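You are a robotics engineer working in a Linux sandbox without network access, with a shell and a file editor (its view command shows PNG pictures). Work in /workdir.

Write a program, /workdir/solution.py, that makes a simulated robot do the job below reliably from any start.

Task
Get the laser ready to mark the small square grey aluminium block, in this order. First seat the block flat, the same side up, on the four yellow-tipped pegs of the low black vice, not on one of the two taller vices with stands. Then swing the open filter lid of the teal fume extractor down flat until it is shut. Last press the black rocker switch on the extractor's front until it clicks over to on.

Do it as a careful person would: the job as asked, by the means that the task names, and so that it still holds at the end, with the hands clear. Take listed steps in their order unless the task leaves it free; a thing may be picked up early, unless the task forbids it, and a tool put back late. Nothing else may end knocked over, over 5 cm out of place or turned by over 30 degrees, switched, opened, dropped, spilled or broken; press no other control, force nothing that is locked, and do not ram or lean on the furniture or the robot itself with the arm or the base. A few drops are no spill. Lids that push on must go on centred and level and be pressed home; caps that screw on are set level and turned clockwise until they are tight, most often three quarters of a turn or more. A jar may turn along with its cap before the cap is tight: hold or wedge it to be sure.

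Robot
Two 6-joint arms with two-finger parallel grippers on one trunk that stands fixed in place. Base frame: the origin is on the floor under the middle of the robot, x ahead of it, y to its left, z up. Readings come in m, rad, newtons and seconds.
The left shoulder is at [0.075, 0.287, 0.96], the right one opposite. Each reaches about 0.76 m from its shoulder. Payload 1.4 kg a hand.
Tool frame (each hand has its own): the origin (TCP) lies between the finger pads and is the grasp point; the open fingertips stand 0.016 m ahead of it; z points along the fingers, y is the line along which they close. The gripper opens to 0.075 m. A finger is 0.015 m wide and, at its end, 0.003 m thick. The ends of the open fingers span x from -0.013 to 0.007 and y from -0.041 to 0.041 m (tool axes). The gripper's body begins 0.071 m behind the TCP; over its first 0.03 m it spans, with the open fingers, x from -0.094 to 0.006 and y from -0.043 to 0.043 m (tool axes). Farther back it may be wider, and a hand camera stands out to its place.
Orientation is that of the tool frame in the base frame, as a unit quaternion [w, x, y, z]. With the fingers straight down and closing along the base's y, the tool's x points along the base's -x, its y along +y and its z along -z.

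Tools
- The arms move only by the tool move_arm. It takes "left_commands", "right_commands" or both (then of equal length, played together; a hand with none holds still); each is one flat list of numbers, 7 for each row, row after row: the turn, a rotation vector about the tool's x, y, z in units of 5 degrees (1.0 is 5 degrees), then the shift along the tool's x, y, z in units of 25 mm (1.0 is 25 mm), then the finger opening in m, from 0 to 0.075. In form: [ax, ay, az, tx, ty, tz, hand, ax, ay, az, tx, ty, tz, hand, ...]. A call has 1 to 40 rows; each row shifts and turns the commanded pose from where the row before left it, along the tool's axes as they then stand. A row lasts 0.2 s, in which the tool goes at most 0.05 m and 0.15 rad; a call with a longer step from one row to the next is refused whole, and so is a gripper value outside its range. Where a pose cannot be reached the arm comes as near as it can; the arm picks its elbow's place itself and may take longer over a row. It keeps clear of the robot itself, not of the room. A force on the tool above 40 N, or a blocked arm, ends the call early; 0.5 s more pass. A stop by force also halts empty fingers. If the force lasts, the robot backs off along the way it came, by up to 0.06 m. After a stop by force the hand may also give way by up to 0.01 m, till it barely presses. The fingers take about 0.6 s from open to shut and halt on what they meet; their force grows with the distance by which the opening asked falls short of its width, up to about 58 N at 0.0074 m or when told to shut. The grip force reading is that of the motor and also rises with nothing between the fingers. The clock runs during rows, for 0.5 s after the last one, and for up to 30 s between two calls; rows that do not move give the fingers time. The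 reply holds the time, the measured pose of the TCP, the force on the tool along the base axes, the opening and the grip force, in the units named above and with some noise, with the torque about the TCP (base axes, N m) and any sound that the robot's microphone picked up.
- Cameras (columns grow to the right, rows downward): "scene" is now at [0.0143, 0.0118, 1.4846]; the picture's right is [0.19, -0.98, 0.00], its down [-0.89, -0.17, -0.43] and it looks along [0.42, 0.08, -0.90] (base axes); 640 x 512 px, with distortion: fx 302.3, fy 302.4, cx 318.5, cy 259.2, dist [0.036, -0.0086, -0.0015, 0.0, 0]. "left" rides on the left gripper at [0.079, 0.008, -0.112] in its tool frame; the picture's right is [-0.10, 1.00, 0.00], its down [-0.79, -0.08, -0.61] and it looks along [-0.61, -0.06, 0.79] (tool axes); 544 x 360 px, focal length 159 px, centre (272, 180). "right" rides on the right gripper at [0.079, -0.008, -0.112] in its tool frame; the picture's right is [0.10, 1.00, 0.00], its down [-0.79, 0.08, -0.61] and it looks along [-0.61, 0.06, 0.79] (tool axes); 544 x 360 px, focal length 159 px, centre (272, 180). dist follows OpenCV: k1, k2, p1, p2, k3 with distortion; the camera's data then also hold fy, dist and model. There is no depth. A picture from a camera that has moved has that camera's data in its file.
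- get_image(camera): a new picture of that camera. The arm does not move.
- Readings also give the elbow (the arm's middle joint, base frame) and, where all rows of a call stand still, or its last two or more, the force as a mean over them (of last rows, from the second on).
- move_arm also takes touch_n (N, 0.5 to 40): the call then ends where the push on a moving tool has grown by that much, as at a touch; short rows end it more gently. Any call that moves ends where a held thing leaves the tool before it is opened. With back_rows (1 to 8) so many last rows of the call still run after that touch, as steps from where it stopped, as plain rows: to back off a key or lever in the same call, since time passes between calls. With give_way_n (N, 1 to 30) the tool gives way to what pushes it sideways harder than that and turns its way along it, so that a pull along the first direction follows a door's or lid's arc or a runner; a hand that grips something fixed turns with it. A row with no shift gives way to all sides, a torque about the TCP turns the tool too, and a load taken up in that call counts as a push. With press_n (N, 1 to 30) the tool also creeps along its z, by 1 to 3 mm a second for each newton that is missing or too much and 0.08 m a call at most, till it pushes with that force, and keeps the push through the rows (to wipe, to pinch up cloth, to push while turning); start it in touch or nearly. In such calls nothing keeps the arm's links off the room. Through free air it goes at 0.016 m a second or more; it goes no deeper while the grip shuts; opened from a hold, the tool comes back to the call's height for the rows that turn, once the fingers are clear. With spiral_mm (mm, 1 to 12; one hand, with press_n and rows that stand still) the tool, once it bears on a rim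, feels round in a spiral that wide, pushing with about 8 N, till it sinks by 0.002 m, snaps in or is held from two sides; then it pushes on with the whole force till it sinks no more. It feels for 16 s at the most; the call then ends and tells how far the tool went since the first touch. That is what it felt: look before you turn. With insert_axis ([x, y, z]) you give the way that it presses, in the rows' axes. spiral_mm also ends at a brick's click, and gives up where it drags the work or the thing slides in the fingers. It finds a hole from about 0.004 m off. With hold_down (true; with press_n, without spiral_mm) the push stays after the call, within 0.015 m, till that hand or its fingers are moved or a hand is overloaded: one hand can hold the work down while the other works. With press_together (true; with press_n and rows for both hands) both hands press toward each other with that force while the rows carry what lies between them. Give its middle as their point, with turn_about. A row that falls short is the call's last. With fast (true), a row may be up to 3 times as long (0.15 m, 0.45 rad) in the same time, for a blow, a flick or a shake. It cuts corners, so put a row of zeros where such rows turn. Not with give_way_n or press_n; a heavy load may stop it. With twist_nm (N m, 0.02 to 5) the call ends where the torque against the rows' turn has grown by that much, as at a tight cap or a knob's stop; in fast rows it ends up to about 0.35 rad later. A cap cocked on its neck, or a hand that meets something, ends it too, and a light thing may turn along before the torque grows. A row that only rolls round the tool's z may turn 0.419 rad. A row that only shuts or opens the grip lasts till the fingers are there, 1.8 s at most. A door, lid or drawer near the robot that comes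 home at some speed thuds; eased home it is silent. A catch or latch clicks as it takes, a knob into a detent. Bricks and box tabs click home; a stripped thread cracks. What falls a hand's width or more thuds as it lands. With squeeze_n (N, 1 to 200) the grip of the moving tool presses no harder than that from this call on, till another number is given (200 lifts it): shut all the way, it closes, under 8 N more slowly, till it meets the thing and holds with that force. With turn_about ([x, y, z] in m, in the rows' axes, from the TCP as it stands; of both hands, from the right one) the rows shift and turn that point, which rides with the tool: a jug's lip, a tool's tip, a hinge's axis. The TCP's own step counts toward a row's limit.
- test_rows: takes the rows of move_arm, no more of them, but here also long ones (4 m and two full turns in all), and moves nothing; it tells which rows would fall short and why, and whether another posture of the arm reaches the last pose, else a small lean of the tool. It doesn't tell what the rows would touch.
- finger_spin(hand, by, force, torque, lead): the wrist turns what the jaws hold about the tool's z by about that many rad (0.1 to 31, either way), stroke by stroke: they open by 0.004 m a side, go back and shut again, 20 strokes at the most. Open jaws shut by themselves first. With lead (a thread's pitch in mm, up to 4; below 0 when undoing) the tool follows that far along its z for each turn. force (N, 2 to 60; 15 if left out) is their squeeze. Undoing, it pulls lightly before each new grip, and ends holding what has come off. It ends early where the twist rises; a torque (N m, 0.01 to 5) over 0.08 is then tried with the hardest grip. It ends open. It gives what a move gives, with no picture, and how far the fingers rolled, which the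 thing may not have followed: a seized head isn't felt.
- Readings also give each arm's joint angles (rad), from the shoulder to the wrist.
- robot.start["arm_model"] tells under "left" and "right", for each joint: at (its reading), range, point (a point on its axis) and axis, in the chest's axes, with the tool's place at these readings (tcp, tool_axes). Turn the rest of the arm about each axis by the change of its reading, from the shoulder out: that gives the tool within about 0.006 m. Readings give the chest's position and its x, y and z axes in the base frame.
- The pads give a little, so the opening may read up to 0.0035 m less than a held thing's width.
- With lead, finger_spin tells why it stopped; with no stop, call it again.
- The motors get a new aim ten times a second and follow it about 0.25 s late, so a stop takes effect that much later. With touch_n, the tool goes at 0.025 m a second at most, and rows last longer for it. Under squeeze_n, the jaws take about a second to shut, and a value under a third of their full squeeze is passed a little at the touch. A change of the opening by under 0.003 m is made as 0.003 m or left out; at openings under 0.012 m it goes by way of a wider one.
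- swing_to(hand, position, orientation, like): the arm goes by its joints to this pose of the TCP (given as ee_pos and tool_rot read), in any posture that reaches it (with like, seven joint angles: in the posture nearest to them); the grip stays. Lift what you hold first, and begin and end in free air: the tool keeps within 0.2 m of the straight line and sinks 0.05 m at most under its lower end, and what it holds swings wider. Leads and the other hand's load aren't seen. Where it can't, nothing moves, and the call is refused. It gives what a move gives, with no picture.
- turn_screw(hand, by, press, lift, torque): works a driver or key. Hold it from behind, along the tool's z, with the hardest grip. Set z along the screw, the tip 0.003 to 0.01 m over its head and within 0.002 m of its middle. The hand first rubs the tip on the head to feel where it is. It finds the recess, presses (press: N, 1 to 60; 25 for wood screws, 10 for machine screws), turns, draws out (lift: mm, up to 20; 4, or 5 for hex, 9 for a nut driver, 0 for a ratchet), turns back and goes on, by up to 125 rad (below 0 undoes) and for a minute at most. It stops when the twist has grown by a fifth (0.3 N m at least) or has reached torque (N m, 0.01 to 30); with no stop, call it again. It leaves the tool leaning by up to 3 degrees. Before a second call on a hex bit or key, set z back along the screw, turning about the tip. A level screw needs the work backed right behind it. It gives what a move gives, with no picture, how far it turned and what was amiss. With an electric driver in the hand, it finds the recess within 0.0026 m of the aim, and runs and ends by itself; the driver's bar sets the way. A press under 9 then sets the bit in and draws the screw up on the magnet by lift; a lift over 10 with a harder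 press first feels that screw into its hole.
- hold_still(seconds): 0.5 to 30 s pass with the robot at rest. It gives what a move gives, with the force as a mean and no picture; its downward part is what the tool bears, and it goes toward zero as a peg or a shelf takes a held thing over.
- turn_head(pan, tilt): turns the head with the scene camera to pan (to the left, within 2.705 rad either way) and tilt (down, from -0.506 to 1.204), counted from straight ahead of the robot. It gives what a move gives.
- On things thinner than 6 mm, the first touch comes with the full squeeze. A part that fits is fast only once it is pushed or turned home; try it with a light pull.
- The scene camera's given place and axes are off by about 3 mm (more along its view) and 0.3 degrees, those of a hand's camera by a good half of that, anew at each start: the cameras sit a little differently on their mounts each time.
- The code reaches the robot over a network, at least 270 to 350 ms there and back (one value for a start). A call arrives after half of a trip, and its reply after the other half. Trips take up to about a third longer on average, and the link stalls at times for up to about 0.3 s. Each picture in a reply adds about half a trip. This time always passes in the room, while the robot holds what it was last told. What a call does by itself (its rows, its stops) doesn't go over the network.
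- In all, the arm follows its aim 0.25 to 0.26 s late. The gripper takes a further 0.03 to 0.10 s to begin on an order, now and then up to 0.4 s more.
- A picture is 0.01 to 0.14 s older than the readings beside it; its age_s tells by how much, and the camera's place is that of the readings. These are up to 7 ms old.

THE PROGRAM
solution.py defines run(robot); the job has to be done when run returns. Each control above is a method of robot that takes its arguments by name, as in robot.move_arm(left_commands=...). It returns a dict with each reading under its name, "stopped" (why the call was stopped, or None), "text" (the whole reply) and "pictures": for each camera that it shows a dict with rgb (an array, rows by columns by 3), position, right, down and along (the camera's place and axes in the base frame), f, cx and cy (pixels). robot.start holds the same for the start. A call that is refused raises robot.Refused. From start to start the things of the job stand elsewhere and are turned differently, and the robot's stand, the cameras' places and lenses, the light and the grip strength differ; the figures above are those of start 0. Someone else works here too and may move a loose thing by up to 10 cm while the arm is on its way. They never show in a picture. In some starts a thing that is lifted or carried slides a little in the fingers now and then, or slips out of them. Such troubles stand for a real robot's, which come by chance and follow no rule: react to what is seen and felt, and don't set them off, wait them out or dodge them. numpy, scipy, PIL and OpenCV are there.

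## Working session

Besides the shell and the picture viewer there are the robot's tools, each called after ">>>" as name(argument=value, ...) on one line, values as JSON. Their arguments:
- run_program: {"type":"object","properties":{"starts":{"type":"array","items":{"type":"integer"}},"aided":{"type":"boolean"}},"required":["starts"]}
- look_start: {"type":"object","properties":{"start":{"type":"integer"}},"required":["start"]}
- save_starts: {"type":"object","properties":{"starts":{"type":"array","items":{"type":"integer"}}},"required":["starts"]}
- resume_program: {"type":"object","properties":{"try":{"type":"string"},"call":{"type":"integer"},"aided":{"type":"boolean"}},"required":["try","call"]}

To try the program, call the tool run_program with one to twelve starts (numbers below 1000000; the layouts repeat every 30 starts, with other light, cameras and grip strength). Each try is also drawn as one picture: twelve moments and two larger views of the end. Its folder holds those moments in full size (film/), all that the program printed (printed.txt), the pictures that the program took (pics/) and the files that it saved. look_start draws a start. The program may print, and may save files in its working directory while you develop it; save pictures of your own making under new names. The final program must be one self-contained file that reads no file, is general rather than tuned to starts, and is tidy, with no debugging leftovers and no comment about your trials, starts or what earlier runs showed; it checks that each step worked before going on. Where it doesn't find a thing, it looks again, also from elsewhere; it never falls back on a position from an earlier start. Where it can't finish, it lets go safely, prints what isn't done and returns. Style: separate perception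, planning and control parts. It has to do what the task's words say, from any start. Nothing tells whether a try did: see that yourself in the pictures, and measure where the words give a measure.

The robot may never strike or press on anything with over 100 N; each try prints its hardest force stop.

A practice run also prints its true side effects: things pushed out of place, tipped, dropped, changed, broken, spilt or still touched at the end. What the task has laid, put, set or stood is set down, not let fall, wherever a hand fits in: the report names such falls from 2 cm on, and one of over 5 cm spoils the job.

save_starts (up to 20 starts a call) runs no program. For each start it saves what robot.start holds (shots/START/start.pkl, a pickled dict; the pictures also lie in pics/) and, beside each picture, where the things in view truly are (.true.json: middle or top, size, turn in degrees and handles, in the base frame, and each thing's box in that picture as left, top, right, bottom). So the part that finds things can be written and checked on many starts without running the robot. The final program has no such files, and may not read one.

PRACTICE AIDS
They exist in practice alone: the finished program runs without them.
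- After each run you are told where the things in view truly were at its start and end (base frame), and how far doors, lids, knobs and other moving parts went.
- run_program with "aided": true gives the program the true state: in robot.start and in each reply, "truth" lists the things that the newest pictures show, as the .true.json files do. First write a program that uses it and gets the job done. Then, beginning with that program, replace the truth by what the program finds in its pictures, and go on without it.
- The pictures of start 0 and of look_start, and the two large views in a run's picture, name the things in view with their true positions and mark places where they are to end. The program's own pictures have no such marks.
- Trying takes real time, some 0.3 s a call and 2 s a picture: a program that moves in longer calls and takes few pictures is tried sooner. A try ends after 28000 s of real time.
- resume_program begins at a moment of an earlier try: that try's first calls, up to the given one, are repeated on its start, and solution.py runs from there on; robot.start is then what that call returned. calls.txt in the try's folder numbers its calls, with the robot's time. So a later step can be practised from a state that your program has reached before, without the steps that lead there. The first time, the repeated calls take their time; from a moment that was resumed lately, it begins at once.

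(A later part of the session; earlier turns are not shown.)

```bash
cd /workdir; ls; wc -l src/*.py; cat build.sh mk.sh dev_tail.py; cat src/00_head.py src/10_shapes.py
```

```text
M.pkl
__pycache__
ba.py
build.sh
dev_tail.py
devhook.py
devlib.py
dv.py
fits.py
kin0.py
mk.sh
ov.py
pics
runs
sfm.pkl
sfm1.py
sfm2.py
sfm_align.pkl
sfm_data.py
sfm_matches.pkl
shots
show.py
sol.py
solution.py
src
start0
t1.py
t10.py
t11.py
t12.py
t13.py
t14.py
t15.py
t16.py
t17.py
t18.py
t19.py
t2.py
t20.py
t21.py
t22.py
t23.py
t24.py
t25.py
t26.py
t27.py
t28.py
t29.py
t3.py
t4.py
t5.py
t6.py
t7.py
t8.py
t9.py
tab.py
v
viz.py
x_drag.py
  124 src/00_head.py
  122 src/10_shapes.py
  102 src/12_looks.py
   84 src/15_kin.py
  113 src/20_view.py
  117 src/22_fit.py
  195 src/24_scene.py
  192 src/30_plan.py
  145 src/40_control.py
   89 src/45_crew.py
  123 src/50_block.py
   10 src/90_run.py
 1416 total
#!/bin/sh
cd /workdir; cat src/[0-9]*.py > ${1:-sol.py}
#!/bin/sh
cd /workdir; ./build.sh; cat sol.py $1 dev_tail.py > solution.py; python -m pyflakes sol.py 2>/dev/null; python -c "import sol"


# ---------------- DEV ----------------
import sys as _sys; _sys.path.insert(0, '/workdir')
import importlib, devhook; importlib.reload(devhook)
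run = devhook.install(globals())
"""Make the laser marker ready: seat the block, shut the filter lid, switch the extractor on.

The file has five parts: geometry, the shapes of robot and things, perception,
planning and control. The three steps of the job and run() stand at the end.
Lengths are in metres; a pose is a 4 x 4 matrix in the robot's base frame.
"""
from collections import namedtuple
from copy import copy
from itertools import islice, product

import cv2
import numpy as np
from scipy.linalg import block_diag
from scipy.spatial.transform import Rotation


class Trouble(Exception):
    """A step can't be finished; the message says why."""


# =============================================================================
# Geometry
# =============================================================================

def vec(*values):
    return np.array(values, float)


def pose(position=(0, 0, 0), turn=(0, 0, 0)):
    """Pose from a position and a rotation vector; stacks of them give a stack."""
    position, turn = np.broadcast_arrays(np.asarray(position, float), np.asarray(turn, float))
    result = np.zeros(position.shape[:-1] + (4, 4))
    matrices = Rotation.from_rotvec(turn.reshape(-1, 3).copy()).as_matrix()
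    result[..., :3, :3] = matrices.reshape(turn.shape + (3,))
    result[..., :3, 3] = position
    result[..., 3, 3] = 1
    return result


def upright(x, y, z, yaw):
    """Pose of a thing that stands level."""
    x, y, z, yaw = np.broadcast_arrays(x, y, z, yaw)
    return pose(np.stack([x, y, z], -1), np.stack([0 * yaw, 0 * yaw, yaw], -1))


def turned(axis, degrees):
    return pose(turn=np.radians(degrees) * np.eye(3)['xyz'.index(axis)])


def shifted(frame, offset):
    """The same pose, moved along the base axes."""
    return pose(offset) @ frame


def inverse(frame):
    return np.linalg.inv(frame)


def place(frame, points):
    """Points given in a frame (or in each of a stack of frames), in its parent's axes."""
    points = np.asarray(points)
    if points.ndim == 1:
        return frame[..., :3, :3] @ points + frame[..., :3, 3]
    return points @ np.swapaxes(frame[..., :3, :3], -1, -2) + frame[..., None, :3, 3]


def origin(frame):
    return frame[..., :3, 3]


def yaw_of(frame):
    return np.arctan2(frame[1, 0], frame[0, 0])


def wrapped(angle, period=2 * np.pi):
    return (angle + period / 2) % period - period / 2


def turn_between(first, second):
    """Rotation vector, in the first pose's axes, that takes it to the second."""
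    return Rotation.from_matrix(first[:3, :3].T @ second[:3, :3]).as_rotvec()


def gap_between(first, second):
    """Distance and angle between two poses."""
    return (np.linalg.norm(origin(second) - origin(first)),
            np.linalg.norm(turn_between(first, second)))


def line_between(first, second, step, turn_step):
    """Evenly spaced poses after the first, up to and including the second."""
    distance, angle = gap_between(first, second)
    count = int(max(1, np.ceil(distance / step), np.ceil(angle / turn_step)))
    share = np.arange(1, count + 1)[:, None] / count
    poses = first @ pose(turn=share * turn_between(first, second))
    poses[:, :3, 3] = origin(first) + share * (origin(second) - origin(first))
    return poses


def grid(*axes):
    """All combinations of the given values, one to a row."""
    return np.stack(np.meshgrid(*axes, indexing='ij'), -1).reshape(-1, len(axes))


def spread(reach, step):
    count = int(round(reach / step))
    return np.arange(-count, count + 1) * step




DRAWS = np.vstack([np.zeros(9), np.random.default_rng(0).normal(size=(799, 9))])


def climb(score, candidates, scatter, stages, keep=16, tries=40):
    """Follow the best candidates uphill in ever smaller steps; score takes a stack of them
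    and the stage. Gives the summits and their scores, best first."""
    seeds = candidates[np.argsort(-score(candidates, stages[0]))[:keep]]
    for level, stage in enumerate(stages):
        around = seeds[:, None] + DRAWS[:tries, :len(scatter)] @ scatter.T * 0.65 ** level
        merits = score(around.reshape(-1, len(scatter)), stage).reshape(len(seeds), -1)
        seeds, merits = around[np.arange(len(seeds)), merits.argmax(1)], merits.max(1)
    order = np.argsort(-merits)
    return seeds[order], merits[order]
# =============================================================================
# Shapes of the robot and of the things (sizes only; places come from pictures)
# =============================================================================

class Box(namedtuple('Box', 'name frame half')):
    @classmethod
    def span(cls, name, xs, ys, zs, frame=np.eye(4)):
        limits = vec(xs, ys, zs)
        return cls(name, frame @ pose(limits.mean(1)), (limits[:, 1] - limits[:, 0]) / 2)

    def placed(self, frame):
        return Box(self.name, frame @ self.frame, self.half)


# ---- The arm, with the upper arm upright and the forearm and fingers pointing ahead.
JOINT_AXES = vec((0, 0, 1), (0, 1, 0), (0, 1, 0), (0, 1, 0), (0, 0, -1), (1, 0, 0))
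JOINT_POINTS = vec((0, 0, 0), (0.02, 0, 0), (0.02, 0, 0.264), (0.265, 0, 0.324),
                   (0.339, 0, 0.324), (0.339, 0, 0.324))
JOINT_STIFFNESS = vec(80, 80, 80, 14, 10, 10)
JOINT_ZERO = vec(0, 0, np.pi / 2, 0, np.pi / 2, 0)
TOOL_AT_ZERO = pose((0.5053, 0, 0.28)) @ turned('y', 90)
LINK_BALLS = {
    1: [(0.02, 0, z, 0.042) for z in (0.05, 0.11, 0.17, 0.22)],
    2: [(0.02, 0, 0.265, 0.048), (0.05, 0, 0.315, 0.048), (0.265, -0.012, 0.324, 0.037),
        (0.265, 0.012, 0.324, 0.037)] + [(x, 0, 0.324, 0.036) for x in (0.1, 0.14, 0.18, 0.22)],
    3: [(0.3, 0, 0.365, 0.03), (0.339, 0, 0.372, 0.033), (0.339, 0, 0.397, 0.035)],
    4: [(x, 0, 0.324, 0.033) for x in (0.33, 0.365, 0.4)],
}
CAMERA_BALLS = [(0.02, 0, -0.125, 0.012), (0.05, 0, -0.124, 0.012)] + [
    (x, y, z, 0.009) for y in (-0.014, 0.014)
    for x, z in ((0.0795, -0.124), (0.0965, -0.124), (0.088, -0.1325), (0.088, -0.1155))]
PALM_BALLS = [(x, y, -0.079, 0.013) for x in (-0.085, -0.065, -0.044, -0.023, -0.003)
              for y in (-0.034, 0.034)] + [(-0.085, 0, -0.079, 0.013), (-0.003, 0, -0.079, 0.013)]
FINGER_BALLS = [(x, 0.015, -0.062, 0.012) for x in (-0.08, -0.055, -0.028, -0.002)] + [
    (-0.038, 0.009, -0.038, 0.01), (-0.001, 0.01, -0.038, 0.01), (-0.024, 0.006, -0.02, 0.007),
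    (0.001, 0.007, -0.02, 0.007), (-0.014, 0.003, -0.004, 0.005), (0.003, 0.003, -0.004, 0.005),
    (-0.005, 0.001, 0.0125, 0.0035), (0.0035, 0.001, 0.0125, 0.0035)]
PART_NAMES = ('upper arm', 'forearm', 'wrist', 'motor', 'camera', 'palm', 'finger', 'thumb')
PAD_POINTS = vec(*[(0.003 - 0.1 * (z - 0.016), 0, z) for z in np.arange(0.016, -0.025, -0.005)],
                 (-0.005, 0, 0.016), (-0.012, 0, 0.004))
FINGERTIP = vec(-0.001, 0, 0.016)
FULL_OPENING = 0.075
TRUNK = [Box.span('board', (-0.2, 0.156), (-0.412, 0.412), (0.865, 0.893)),
         Box.span('trunk', (-0.2, 0.08), (-0.1, 0.1), (0, 0.87)),
         Box.span('mast', (-0.09, 0.01), (-0.04, 0.04), (0.89, 1.42)),
         Box.span('head', (-0.12, 0.08), (-0.08, 0.08), (1.42, 1.6))]

# ---- The laser station. Its frame lies on the desk under the middle of the white tile,
# with x toward the wall and y to the left.
DESK_HEIGHT = 0.75
TILE_TOP = 0.034
PLATE_TOP = 0.025
TRAY_FRAME = pose((-0.041, 0, 0.167)) @ turned('y', -44)
FURNITURE = [
    Box.span('desk', (-0.17, 0.5), (-0.9, 1.5), (-0.05, 0)),
    Box.span('wall', (0.47, 0.6), (-1.2, 1.5), (-0.8, 1.5)),
    Box.span('side wall', (-1.0, 0.6), (-1.1, -0.9), (-0.8, 1.5)),
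    Box.span('plate', (-0.157, 0.45), (-0.204, 0.151), (0, PLATE_TOP)),
    Box.span('tile', (-0.154, 0.154), (-0.1055, 0.1055), (0, TILE_TOP)),
    Box.span('fence', (-0.06, 0.12), (0.1, 0.125), (0, TILE_TOP + 0.002)),
    Box.span('fence', (-0.13, 0.12), (-0.2, -0.13), (0, TILE_TOP + 0.002)),
    Box.span('stop screw', (-0.111, -0.097), (0.109, 0.123), (0, 0.038)),
    Box.span('laser head', (-0.073, 0.45), (-0.076, 0.03), (0.372, 0.485)),
    Box.span('lens', (-0.069, 0.029), (-0.05, -0.004), (0.335, 0.38)),
    Box.span('lens', (-0.06, 0.02), (-0.067, 0.013), (0.335, 0.38)),
    Box.span('lens', (-0.043, 0.003), (-0.076, 0.022), (0.335, 0.38)),
    Box.span('column', (0.2, 0.45), (-0.19, -0.07), (0, 1.0)),
    Box.span('tray', (-0.002, 0.25), (0.153, 0.56), (-0.005, 0.006), TRAY_FRAME),
    Box.span('tray stop', (0, 0.008), (0.181, 0.198), (0, 0.024), TRAY_FRAME),
    Box.span('tray stop', (0, 0.008), (0.51, 0.535), (0, 0.024), TRAY_FRAME),
    Box.span('tray clamp', (0.054, 0.09), (0.123, 0.154), (-0.006, 0.028), TRAY_FRAME),
    Box.span('locker', (-0.014, 0.11), (0.267, 0.44), (0, 0.162)),
    Box.span('locker door', (-0.04, 0), (0.285, 0.44), (0, 0.14)),
    Box.span('locker foot', (-0.037, 0.11), (0.258, 0.44), (0, 0.019)),
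    Box.span('locker roof', (-0.046, 0.11), (0.258, 0.44), (0.136, 0.145)),
    Box.span('cables', (0.115, 0.45), (0.15, 0.44), (0, 0.07)),
    Box.span('locker handle', (-0.072, -0.04), (0.31, 0.345), (0.04, 0.15)),
    Box.span('plastic block', (-0.17, -0.052), (0.279, 0.345), (0, 0.014)),
    Box.span('mouse', (-0.09, 0.012), (-0.352, -0.288), (0, 0.034)),
    Box.span('control box', (0, 0.45), (-0.69, -0.45), (0, 0.42)),
    Box.span('tall vices', (0.03, 0.45), (-0.69, -0.45), (0.4, 0.65)),
    Box.span('key strap', (-0.036, 0.05), (-0.53, -0.412), (0.3, 0.445)),
    Box.span('buttons', (-0.036, 0.0), (-0.66, -0.48), (0.33, 0.4)),
]

# ---- The block. Its frame lies at its middle.
BLOCK_HALF = vec(0.02, 0.02, 0.01)

# ---- The low vice. Its frame lies between the four peg tips, with its screw along y.
PEG_OFFSET = 0.016
PEG_RADIUS = 0.0067
PEG_HEIGHT = 0.014
VICE_HEIGHT = 0.054
VICE_SOLIDS = [Box.span('vice', (-0.025, 0.025), (-0.04, 0.04), (-VICE_HEIGHT, -PEG_HEIGHT)),
               Box.span('screw', (-0.018, 0.018), (-0.056, 0.056), (-VICE_HEIGHT, -PEG_HEIGHT)),
               Box.span('pegs', (-0.023, 0.023), (-0.023, 0.023), (-PEG_HEIGHT, 0))]

# ---- The extractor. Its frame lies on the desk under the rocker, in the plane of its
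# front, with x into the body.
EXTRACTOR_TOP = 0.085
HINGE = vec(0, -0.0807, 0.072)
HOOD_FRAME = pose((-0.06, 0.068, 0.128)) @ turned('z', -12) @ turned('y', 8)
EXTRACTOR_SOLIDS = [
    Box.span('extractor', (0, 0.194), (-0.081, 0.081), (0, EXTRACTOR_TOP)),
    Box.span('hood', (-0.004, 0.022), (-0.046, 0.046), (-0.07, 0.07), HOOD_FRAME),
    Box.span('hood', (0.02, 0.05), (-0.03, 0.03), (-0.03, 0.055), HOOD_FRAME),
    Box.span('hose', (0, 0.19), (-0.022, 0.022), (0.13, 0.19),
             pose((-0.01, 0.055, 0)) @ turned('z', -21)),
    Box.span('hose', (0.135, 0.185), (-0.038, 0.012), (0.08, 0.16)),
]




# ---- The lid. Its frame is the extractor's while it is shut.
LID_WIDE_OPEN = np.radians(84)
LID_SOLID = Box.span('lid', (-0.004, 0.107), (-0.081, -0.011), (0.061, 0.0845))


def lid_frame(extractor, angle):
    angle = np.asarray(angle, float)
    return extractor @ pose(HINGE, np.stack([angle, 0 * angle, 0 * angle], -1)) @ pose(-HINGE)
```

```bash
cd /workdir; cat src/12_looks.py src/15_kin.py
```

```text
# ---- Outlines. Each solid stands out from its surroundings by a tint: weights of red,
# green and blue, scaled so that a clear step across its outline gives about 1. Bare metal
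# also shows by any step in brightness, weighted by its sheen, even between its own faces.
Edges = namedtuple('Edges', 'points runs normals tints sheens')
LIGHT = vec(1, 1, 1) * 2.5
RED = vec(1, -0.5, -0.5) * 14
YELLOW = vec(0.5, 0.5, -1) * 6
BLUE = vec(-0.5, -0.5, 1) * 8
TEAL = vec(-1, 1.2, 0) * 7


def joined(*parts):
    return Edges(*(np.concatenate(columns) for columns in zip(*parts)))


def chosen(edges, keep):
    return Edges(*(column[keep] for column in edges))


def thinned(edges, stride):
    return chosen(edges._replace(runs=edges.runs * stride), slice(None, None, stride))


def straight_edge(start, end, normals, tint, spacing):
    """Points along the edge between two faces, whose outward normals are given."""
    start, end, normals = vec(*start), vec(*end), vec(*normals)
    count = max(1, round(np.linalg.norm(end - start) / spacing))
    points = start + (np.arange(count)[:, None] + 0.5) / count * (end - start)
    run = (end - start) / count * np.sign((end - start) @ np.cross(*normals))
    return Edges(*(np.float32(column) for column in (
        points, [run] * count, [normals] * count, [tint] * count, [0] * count)))


def sheet_edge(start, end, outward, tint, spacing):
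    """Points along the edge of a flat face, which counts from every side."""
    face = np.cross(np.subtract(end, start), outward)
    face = face / np.linalg.norm(face)
    return straight_edge(start, end, (face, 1e-3 * vec(*outward) - face), tint, spacing)


def prism_edges(corners, zs, tint, spacing):
    """Edges of an upright prism whose corners are listed anticlockwise."""
    corners = vec(*corners)
    following = np.roll(corners, -1, 0)
    sides = np.cross(np.c_[following - corners, np.zeros(len(corners))], (0, 0, 1))
    sides /= np.linalg.norm(sides, axis=1, keepdims=True)
    parts = []
    for start, end, side, previous in zip(corners, following, sides, np.roll(sides, 1, 0)):
        parts.append(straight_edge((*start, zs[0]), (*start, zs[1]), (side, previous), tint, spacing))
        parts += [straight_edge((*start, z), (*end, z), (side, (0, 0, up)), tint, spacing)
                  for z, up in zip(zs, (-1, 1))]
    return joined(*parts)


def box_edges(xs, ys, zs, tint, spacing, where=lambda x, y, z: x == x):
    corners = [(xs[0], ys[0]), (xs[1], ys[0]), (xs[1], ys[1]), (xs[0], ys[1])]
    edges = prism_edges(corners, zs, tint, spacing)
    return chosen(edges, where(*edges.points.T))


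def peg_edges(x, y):
    corners = [(x + PEG_RADIUS * np.cos(angle), y + PEG_RADIUS * np.sin(angle))
               for angle in np.radians(np.arange(0, 360, 30))]
    return prism_edges(corners, (-0.0129, -0.0007), YELLOW, 0.0035)


def moved_edges(frame, edges):
    axes = np.float32(frame[:3, :3].T)
    return edges._replace(points=np.float32(place(frame, edges.points)), runs=edges.runs @ axes,
                          normals=edges.normals @ axes)


STATION_EDGES = joined(
    box_edges((-0.154, 0.154), (-0.1055, 0.1055), (PLATE_TOP, TILE_TOP), LIGHT, 0.008,
              lambda x, y, z: y > -0.105),
    sheet_edge((-0.154, -0.1055, TILE_TOP), (0.154, -0.1055, TILE_TOP), (0, -1, 0), LIGHT, 0.008),
    box_edges((-0.156, 0.3), (-0.204, 0.151), (0.014, 0.024), -RED, 0.008,
              lambda x, y, z: (x < 0.05) & (y > -0.2)),
    sheet_edge((-0.15, -0.2035, 0.0245), (0.1, -0.2035, 0.0245), (0, -1, 0), LIGHT - RED / 2, 0.008),
    sheet_edge((-0.17, -0.7, 0), (-0.17, 0.7, 0), (-1, 0, 0), RED, 0.015),
    box_edges((-0.002, 0.002), (-0.6705, -0.45), (0.0125, 0.42), -RED, 0.012,
              lambda x, y, z: (y < -0.46) & (z < 0.41)),
    box_edges((0.0125, 0.436), (-0.4506, -0.4496), (0.029, 0.412), BLUE, 0.015),
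    box_edges((-0.07, 0.06), (-0.0734, 0.0285), (0.3725, 0.481), LIGHT, 0.01,
              lambda x, y, z: x < 0.03),
    box_edges((-0.035, 0.11), (0.2626, 0.44), (0, 0.12), -RED, 0.01,
              lambda x, y, z: (x < -0.03) & (z < 0.1) & ((y > 0.27) | (z < 0.001))),
    moved_edges(TRAY_FRAME, sheet_edge((-0.004, 0.2, -0.002), (-0.004, 0.53, -0.002), (-1, 0, 0),
                                       -LIGHT, 0.012)))
BLOCK_EDGES = box_edges(*np.outer(BLOCK_HALF, (-1, 1)), -RED, 0.003)
BLOCK_EDGES.sheens[:] = 6
BLOCK_SIDES = vec((1, 0, 0), (0, 1, 0), (-1, 0, 0), (0, -1, 0)) @ BLOCK_EDGES.points.T > 0.0199
BLOCK_TOP = grid(spread(0.013, 0.013), spread(0.013, 0.013), BLOCK_HALF[2:])
VICE_EDGES = joined(
    *(peg_edges(x, y) for x, y in product((-PEG_OFFSET, PEG_OFFSET), repeat=2)),
    box_edges((-0.0225, 0.0225), (-0.0377, 0.0362), (-0.053, -0.03), -LIGHT, 0.004,
              lambda x, y, z: z < -0.035))
EXTRACTOR_EDGES = joined(
    box_edges((0.0005, 0.192), (-0.0813, 0.0786), (0.006, 0.0841), TEAL, 0.005,
              lambda x, y, z: (y > -0.012) | (z < 0.058) | (x > 0.12)),
    box_edges((-0.0018, 0), (-0.0124, 0.03), (0.0357, 0.0805), -TEAL, 0.003))
class Kinematics:
    """Joint angles, link frames and bulk of one arm; all methods take stacks.

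    The nine errors are by how much the arm truly differs from what its motors read:
    an offset for each joint, then a shift of the whole.
    """

    def __init__(self, hand, start):
        model = start['arm_model'][hand]
        self.limits = np.delete(vec(*model['range']), 2, 0)
        self.mount = pose(vec(*start['chest position']) + vec(*model['point'][0]) * (1, 1, 0))
        mirror = -1 if hand == 'left' else 1
        self.signs = vec(mirror, 1, 1, 1, mirror, mirror)
        self.errors = np.zeros(9)

    def links(self, joints, more_errors=0):
        errors = self.errors + more_errors
        angles = (joints + errors[..., :6] - JOINT_ZERO) * self.signs
        frames, frame = [], pose(errors[..., 6:]) @ self.mount
        for index, (axis, point) in enumerate(zip(JOINT_AXES, JOINT_POINTS)):
            frame = frame @ pose(point, angles[..., index, None] * axis) @ pose(-point)
            frames.append(frame)
        return frames

    def tool(self, joints, more_errors=0):
        return self.links(joints, more_errors)[-1] @ TOOL_AT_ZERO

    def levers(self, joints, point):
        """How a point (base frame) that rides on the tool moves with each joint: 6 x 3."""
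        frames = self.links(joints)
        return vec(*(sign * np.cross(frame[:3, :3] @ axis, point - place(frame, pivot))
                     for frame, axis, pivot, sign in zip(frames, JOINT_AXES, JOINT_POINTS, self.signs)))

    def lead(self, joints, force):
        """How far each joint's aim must lie beyond it for the fingertips to exert a force."""
        return self.levers(joints, place(self.tool(joints), FINGERTIP)) @ force / JOINT_STIFFNESS

    def solve(self, tools):
        """Elbow-up joint angles for tool poses; NaN where a pose is out of reach."""
        hand = inverse(pose(self.errors[6:]) @ self.mount) @ tools @ inverse(TOOL_AT_ZERO)
        wrist = place(hand, JOINT_POINTS[4])
        swing = np.arctan2(wrist[..., 1], wrist[..., 0])
        axes = (upright(0, 0, 0, -swing) @ hand)[..., :3, :3]
        bend = -np.arcsin(np.clip(axes[..., 1, 0], -1, 1))
        pitch = np.arctan2(-axes[..., 2, 0], axes[..., 0, 0])
        roll = np.arctan2(-axes[..., 1, 2], axes[..., 1, 1])
        upper, fore, neck = np.diff(JOINT_POINTS[1:5], axis=0)
        ahead = np.hypot(wrist[..., 0], wrist[..., 1]) - JOINT_POINTS[1, 0] - neck[0] * np.cos(pitch)
        up = wrist[..., 2] + neck[0] * np.sin(pitch)
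        first, second = np.linalg.norm(upper), np.linalg.norm(fore)
        cosine = (ahead ** 2 + up ** 2 - first ** 2 - second ** 2) / (2 * first * second)
        fold = np.arccos(np.where(np.abs(cosine) < 0.97, cosine, np.nan))
        shoulder = (np.arctan2(ahead, up)
                    - np.arctan2(second * np.sin(fold), first + second * np.cos(fold)))
        elbow = fold - np.arctan2(fore[0], fore[2])
        angles = np.stack([swing, shoulder, elbow, pitch - shoulder - elbow, bend, roll], -1)
        return angles * self.signs + JOINT_ZERO - self.errors[:6]

    def slack(self, joints):
        """How far the nearest joint is from its stop; -1 where there is no solution."""
        room = np.minimum(joints - self.limits[:, 0], self.limits[:, 1] - joints).min(-1)
        return np.nan_to_num(room, nan=-1.0)

    def parts(self, joints, opening):
        """Centres and radii of the balls that cover each rigid part of the arm."""
        frames = self.links(np.nan_to_num(joints))
        tool = frames[-1] @ TOOL_AT_ZERO
        finger, half = vec(*FINGER_BALLS), np.multiply.outer(opening, (0, 0.5, 0))
        parts = [(frames[link], vec(*balls)) for link, balls in LINK_BALLS.items()]
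        parts += [(tool, vec(*CAMERA_BALLS)), (tool, vec(*PALM_BALLS)),
                  (tool @ pose(half), finger), (tool @ pose(-half), finger * (1, -1, 1, 1))]
        return {name: (place(frame, balls[:, :3]), balls[:, 3])
                for name, (frame, balls) in zip(PART_NAMES, parts)}


def distances(boxes, points):
    """Signed distance from each point to each box; the boxes make the last axis."""
    frames = np.float32([inverse(box.frame) for box in boxes])
    flat = np.float32(points).reshape(-1, 3)
    x, y, z = (np.abs(flat @ frames[:, axis, :3].T + frames[:, axis, 3])
               - np.float32([box.half[axis] for box in boxes]) for axis in range(3))
    outside = np.sqrt(np.maximum(x, 0) ** 2 + np.maximum(y, 0) ** 2 + np.maximum(z, 0) ** 2)
    inside = np.minimum(np.maximum(np.maximum(x, y), z), 0)
    return (outside + inside).reshape(np.shape(points)[:-1] + (len(boxes),))
```

```bash
cd /workdir; cat src/20_view.py src/22_fit.py
```

```text
# =============================================================================
# Perception: pictures, and how well a thing's outline fits them
# =============================================================================

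EDGE_NOISE = 1.2  # pixels; generous, since the errors along an edge go together


def contrast(edges, steps):
    """How clearly each step in colour, inside less outside, marks its edge point."""
    tinted = np.einsum('knc,nc->kn', steps, edges.tints)
    if not edges.sheens.any():
        return tinted
    return np.maximum(tinted, edges.sheens * np.abs(steps.mean(-1)))


class View:
    """One picture, with the robot's own parts blanked out."""

    def __init__(self, picture):
        self.rgb = np.asarray(picture['rgb'], np.float32)
        self.rgb = self.rgb / (np.percentile(self.rgb[::4, ::4].mean(-1), 90) + 10)
        axes = np.column_stack([picture['right'], picture['down'], picture['along']])
        self.frame = pose(picture['position'], Rotation.from_matrix(axes).as_rotvec())
        self.focal = (picture['f'], picture.get('fy', picture['f']))
        self.centre = (picture['cx'] - 0.5, picture['cy'] - 0.5)
        self.distortion = tuple(picture.get('dist', (0, 0, 0, 0, 0)))
        self.clear = np.zeros(self.rgb.shape[:2], np.uint8)
        self.clear[3:-3, 3:-3] = 1
        self._blurred = {}

    def pixels(self, points):
        """Where points, given in the camera's axes, show; far outside if they don't."""
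        depth = np.maximum(points[..., 2], 1e-3)
        x, y = points[..., 0] / depth, points[..., 1] / depth
        if any(self.distortion):
            k1, k2, p1, p2, k3 = self.distortion
            square = np.minimum(x * x + y * y, 3)
            gain = 1 + square * (k1 + square * (k2 + square * k3)) + 2 * (p1 * y + p2 * x)
            x, y = x * gain + p2 * square, y * gain + p1 * square
        return np.stack([x * self.focal[0] + self.centre[0], y * self.focal[1] + self.centre[1]], -1)

    def blank(self, points):
        """Leave out the hull of these points, given in the camera's axes."""
        ahead = points[points[:, 2] > 0.01]
        if len(ahead) > 2:
            corners = np.clip(self.pixels(ahead), -5000, 5000).astype(np.int32)
            cv2.fillConvexPoly(self.clear, cv2.convexHull(corners), 0)

    def shows(self, pixels):
        return cv2.remap(self.clear, np.float32(pixels), None, cv2.INTER_NEAREST) > 0

    def colours(self, pixels, blur):
        if blur not in self._blurred:
            self._blurred[blur] = cv2.GaussianBlur(self.rgb, (0, 0), blur)
        return cv2.remap(self._blurred[blur], np.float32(pixels), None, cv2.INTER_LINEAR,
                         borderMode=cv2.BORDER_REPLICATE)

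    def trace(self, edges, frames):
        """For a stack of a thing's poses in the camera's axes: where its edge points show,
        which way is outward there, and how much picture each of them stands for."""
        frames = np.float32(frames)
        points = place(frames, edges.points)
        pixels = self.pixels(points)
        run = self.pixels(place(frames, edges.points + edges.runs)) - pixels
        length = np.hypot(run[..., 0], run[..., 1]) + 1e-9
        eyes = origin(inverse(frames))
        first, second = (eyes @ normals.T > np.sum(normals * edges.points, -1)
                         for normals in edges.normals.swapaxes(0, 1))
        outward = np.stack([-run[..., 1], run[..., 0]], -1) / np.where(first, length, -length)[..., None]
        seen = np.where(edges.sheens > 0, first | second, first != second)
        seen &= (points[..., 2] > 0.02) & self.shows(pixels)
        return pixels, outward, seen * np.minimum(length / 4, 1)

    def agreement(self, edges, frames, width, wanted=1):
        """Between -1 and 1 for each pose: does the picture step where the outline runs?"""
        results = []
        for chunk in np.array_split(frames, 1 + len(frames) * len(edges.points) // 200000):
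            pixels, outward, weight = self.trace(edges, chunk)
            step = (self.colours(pixels - width * outward, width * 0.6)
                    - self.colours(pixels + width * outward, width * 0.6))
            results.append(np.sum(weight * np.tanh(contrast(edges, step)), 1) / (weight.sum(1) + wanted))
        return np.concatenate(results)

    def find_steps(self, edges, frame, reach):
        """Per edge point: the nearest clear step across the outline, within reach pixels."""
        pixels, outward, weight = (values[0] for values in self.trace(edges, frame[None]))
        offsets = spread(reach + 2, 0.5)
        profile = self.colours(pixels + offsets[:, None, None] * outward, 0.7)
        steps, offsets = contrast(edges, profile[:-6] - profile[6:]).T, offsets[3:-3]
        peaks = (steps[:, 1:-1] >= steps[:, :-2]) & (steps[:, 1:-1] > steps[:, 2:])
        merit = peaks * np.tanh(steps[:, 1:-1] / 2) * (1 - 0.5 * (offsets[1:-1] / reach) ** 2)
        best = merit.argmax(1) + 1
        before, top, after = (steps[np.arange(len(best)), best + k] for k in (-1, 0, 1))
        offset = offsets[best] + 0.25 * (after - before) / np.maximum(2 * top - before - after, 1e-6)
        found = pixels + np.clip(offset, -reach, reach)[:, None] * outward
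        strength = (merit.max(1) > 0) * np.clip(np.tanh(top) * 1.5 - 0.3, 0, 1)
        return found, outward, weight * self.shows(found[None])[0], strength

    def metal_likeness(self, points, frames):
        """Between 0 and 1 for each pose: do these points show one even, cool grey?"""
        results = []
        for chunk in np.array_split(frames, 1 + len(frames) // 20000):
            pixels = self.pixels(place(chunk, points))
            colours, seen = self.colours(pixels, 0.7), self.shows(pixels)
            light = colours.mean(-1) + 0.01
            redness = colours @ vec(1, -0.5, -0.5) / light
            count = np.maximum(seen.sum(1), 1)
            uneven = light / (np.sum(light * seen, 1, keepdims=True) / count[:, None] + 0.01) - 1
            misfit = (((np.abs(redness + 0.17) - 0.17).clip(0) / 0.1) ** 2
                      + ((np.abs(light - 0.73) - 0.33).clip(0) / 0.12) ** 2 + (uneven / 0.25) ** 2)
            results.append(np.sum(seen * np.exp(-misfit), 1) / count)
        return np.concatenate(results)


class Placement:
    """Where something rigid is believed to be. Its six errors are a shift along the base
    axes and a turn about its own origin."""

    def __init__(self, frame, sigmas):
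        self.frame = frame
        self.covariance = np.diag(np.square(sigmas))

    def posed(self, errors):
        unturned = pose(-origin(self.frame)) @ self.frame
        return pose(origin(self.frame) + errors[..., :3], errors[..., 3:]) @ unturned

    def accept(self, errors, covariance):
        self.frame, self.covariance = self.posed(errors), covariance

    def loosen(self, sigmas):
        self.covariance = self.covariance + np.diag(np.square(sigmas))


class HandCamera:
    """Where a hand's camera is believed to be. What the pictures teach goes into the
    errors of the arm's kinematics."""

    def __init__(self, kinematics, joints):
        self.kinematics, self.joints, self.mount = kinematics, joints, np.eye(4)
        levers = kinematics.levers(joints, origin(kinematics.tool(joints)))
        turns = np.radians([0.7, 0.7, 0.7, 2.8, 1.3, 2.2])[:, None] * np.hstack([np.eye(6), -levers])
        self.covariance = turns.T @ turns + np.diag([0] * 6 + [0.007 ** 2] * 3)

    def move_to(self, joints, mount):
        travel = min(np.abs(joints - self.joints).max(), 1)
        drift = np.r_[np.radians([0.1, 0.1, 0.1, 0.3, 0.3, 0.3]), [0.001] * 3] * (0.5 + 1.5 * travel)
        self.covariance = self.covariance + np.diag(drift ** 2)
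        self.joints, self.mount = joints, mount

    def posed(self, errors):
        return self.kinematics.tool(self.joints, errors) @ self.mount

    @property
    def frame(self):
        return self.posed(np.zeros(9))

    def accept(self, errors, covariance):
        self.kinematics.errors = self.kinematics.errors + errors
        self.covariance = covariance


def doubt(sideways, height, tilt_degrees, yaw_degrees):
    tilt, yaw = np.radians([tilt_degrees, yaw_degrees])
    return vec(sideways, sideways, height, tilt, tilt, yaw)


def in_sight(edges, frame, eye, own_boxes, other_boxes):
    """The edges of a thing; the points that a box hides from the eye count for nothing."""
    points = place(frame, edges.points)
    keep = np.ones(len(points), bool)
    boxes = own_boxes + other_boxes
    borders = (distances(boxes, points).T < 0.006) & (np.arange(len(boxes)) < len(own_boxes))[:, None]
    for box, border in zip(boxes, borders):
        start, ends = place(inverse(box.frame), eye), place(inverse(box.frame), points)
        rays = ends - start + 1e-9
        first, second = (-box.half - start) / rays, (box.half - start) / rays
        enters, leaves = np.minimum(first, second).max(1), np.maximum(first, second).min(1)
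        inside = (np.minimum(leaves, 1) - enters) * np.linalg.norm(rays, axis=1)
        keep &= (enters < 0) | (inside < np.where(border, 0.05, 0.004))
    return edges._replace(runs=edges.runs * keep[:, None])


class Match(namedtuple('Match', 'errors covariances hits weights')):
    """For each thing's edge points: how much picture they stand for, and how much of that
    confirms them."""

    @property
    def lengths(self):
        return [weight.sum() for weight in self.weights]

    @property
    def supports(self):
        return [hit.sum() / (weight.sum() + 1) for hit, weight in zip(self.hits, self.weights)]


def match_outlines(view, camera, targets, guesses, reaches):
    """Fit the camera's pose and those of the things together, within what is known of each.

    targets are pairs of a placement and its edges; guesses are the errors to start from,
    the camera's first.
    """
    unknowns = [camera] + [placement for placement, _ in targets]
    cuts = np.cumsum([len(guess) for guess in guesses])[:-1]
    errors = np.concatenate(guesses)
    prior = np.linalg.inv(block_diag(*(unknown.covariance for unknown in unknowns)))
    nudges = np.vstack([np.zeros(len(errors)), 1e-5 * np.eye(len(errors))])
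    for reach in reaches:
        camera_errors, *thing_errors = np.split(errors + nudges, cuts, 1)
        to_camera = inverse(camera.posed(camera_errors))
        found = []
        for (placement, edges), own in zip(targets, thing_errors):
            frames = to_camera @ placement.posed(own)
            steps, outward, weight, strength = view.find_steps(edges, frames[0], reach)
            pixels = view.pixels(place(frames, edges.points))
            found.append((np.sum((pixels - steps) * outward, -1), weight, strength))
        misses, weights, strengths = (np.concatenate(column, -1) for column in zip(*found))
        slopes = (misses[1:] - misses[0]) / 1e-5
        change = np.zeros(len(errors))
        for _ in range(4):
            share = weights * strengths / (1 + ((misses[0] + change @ slopes) / (reach / 3)) ** 2)
            information = (slopes * share) @ slopes.T / EDGE_NOISE ** 2 + prior
            pull = (slopes * share) @ misses[0] / EDGE_NOISE ** 2 + prior @ errors
            change = -np.linalg.solve(information, pull)
        errors = errors + change
    covariance = np.linalg.inv(information)
    return Match(np.split(errors, cuts),
                 [covariance[np.ix_(part, part)] for part in np.split(np.arange(len(errors)), cuts)],
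                 [weight * strength * (np.abs(miss[0]) < 1.2) for miss, weight, strength in found],
                 [weight for _, weight, _ in found])
```

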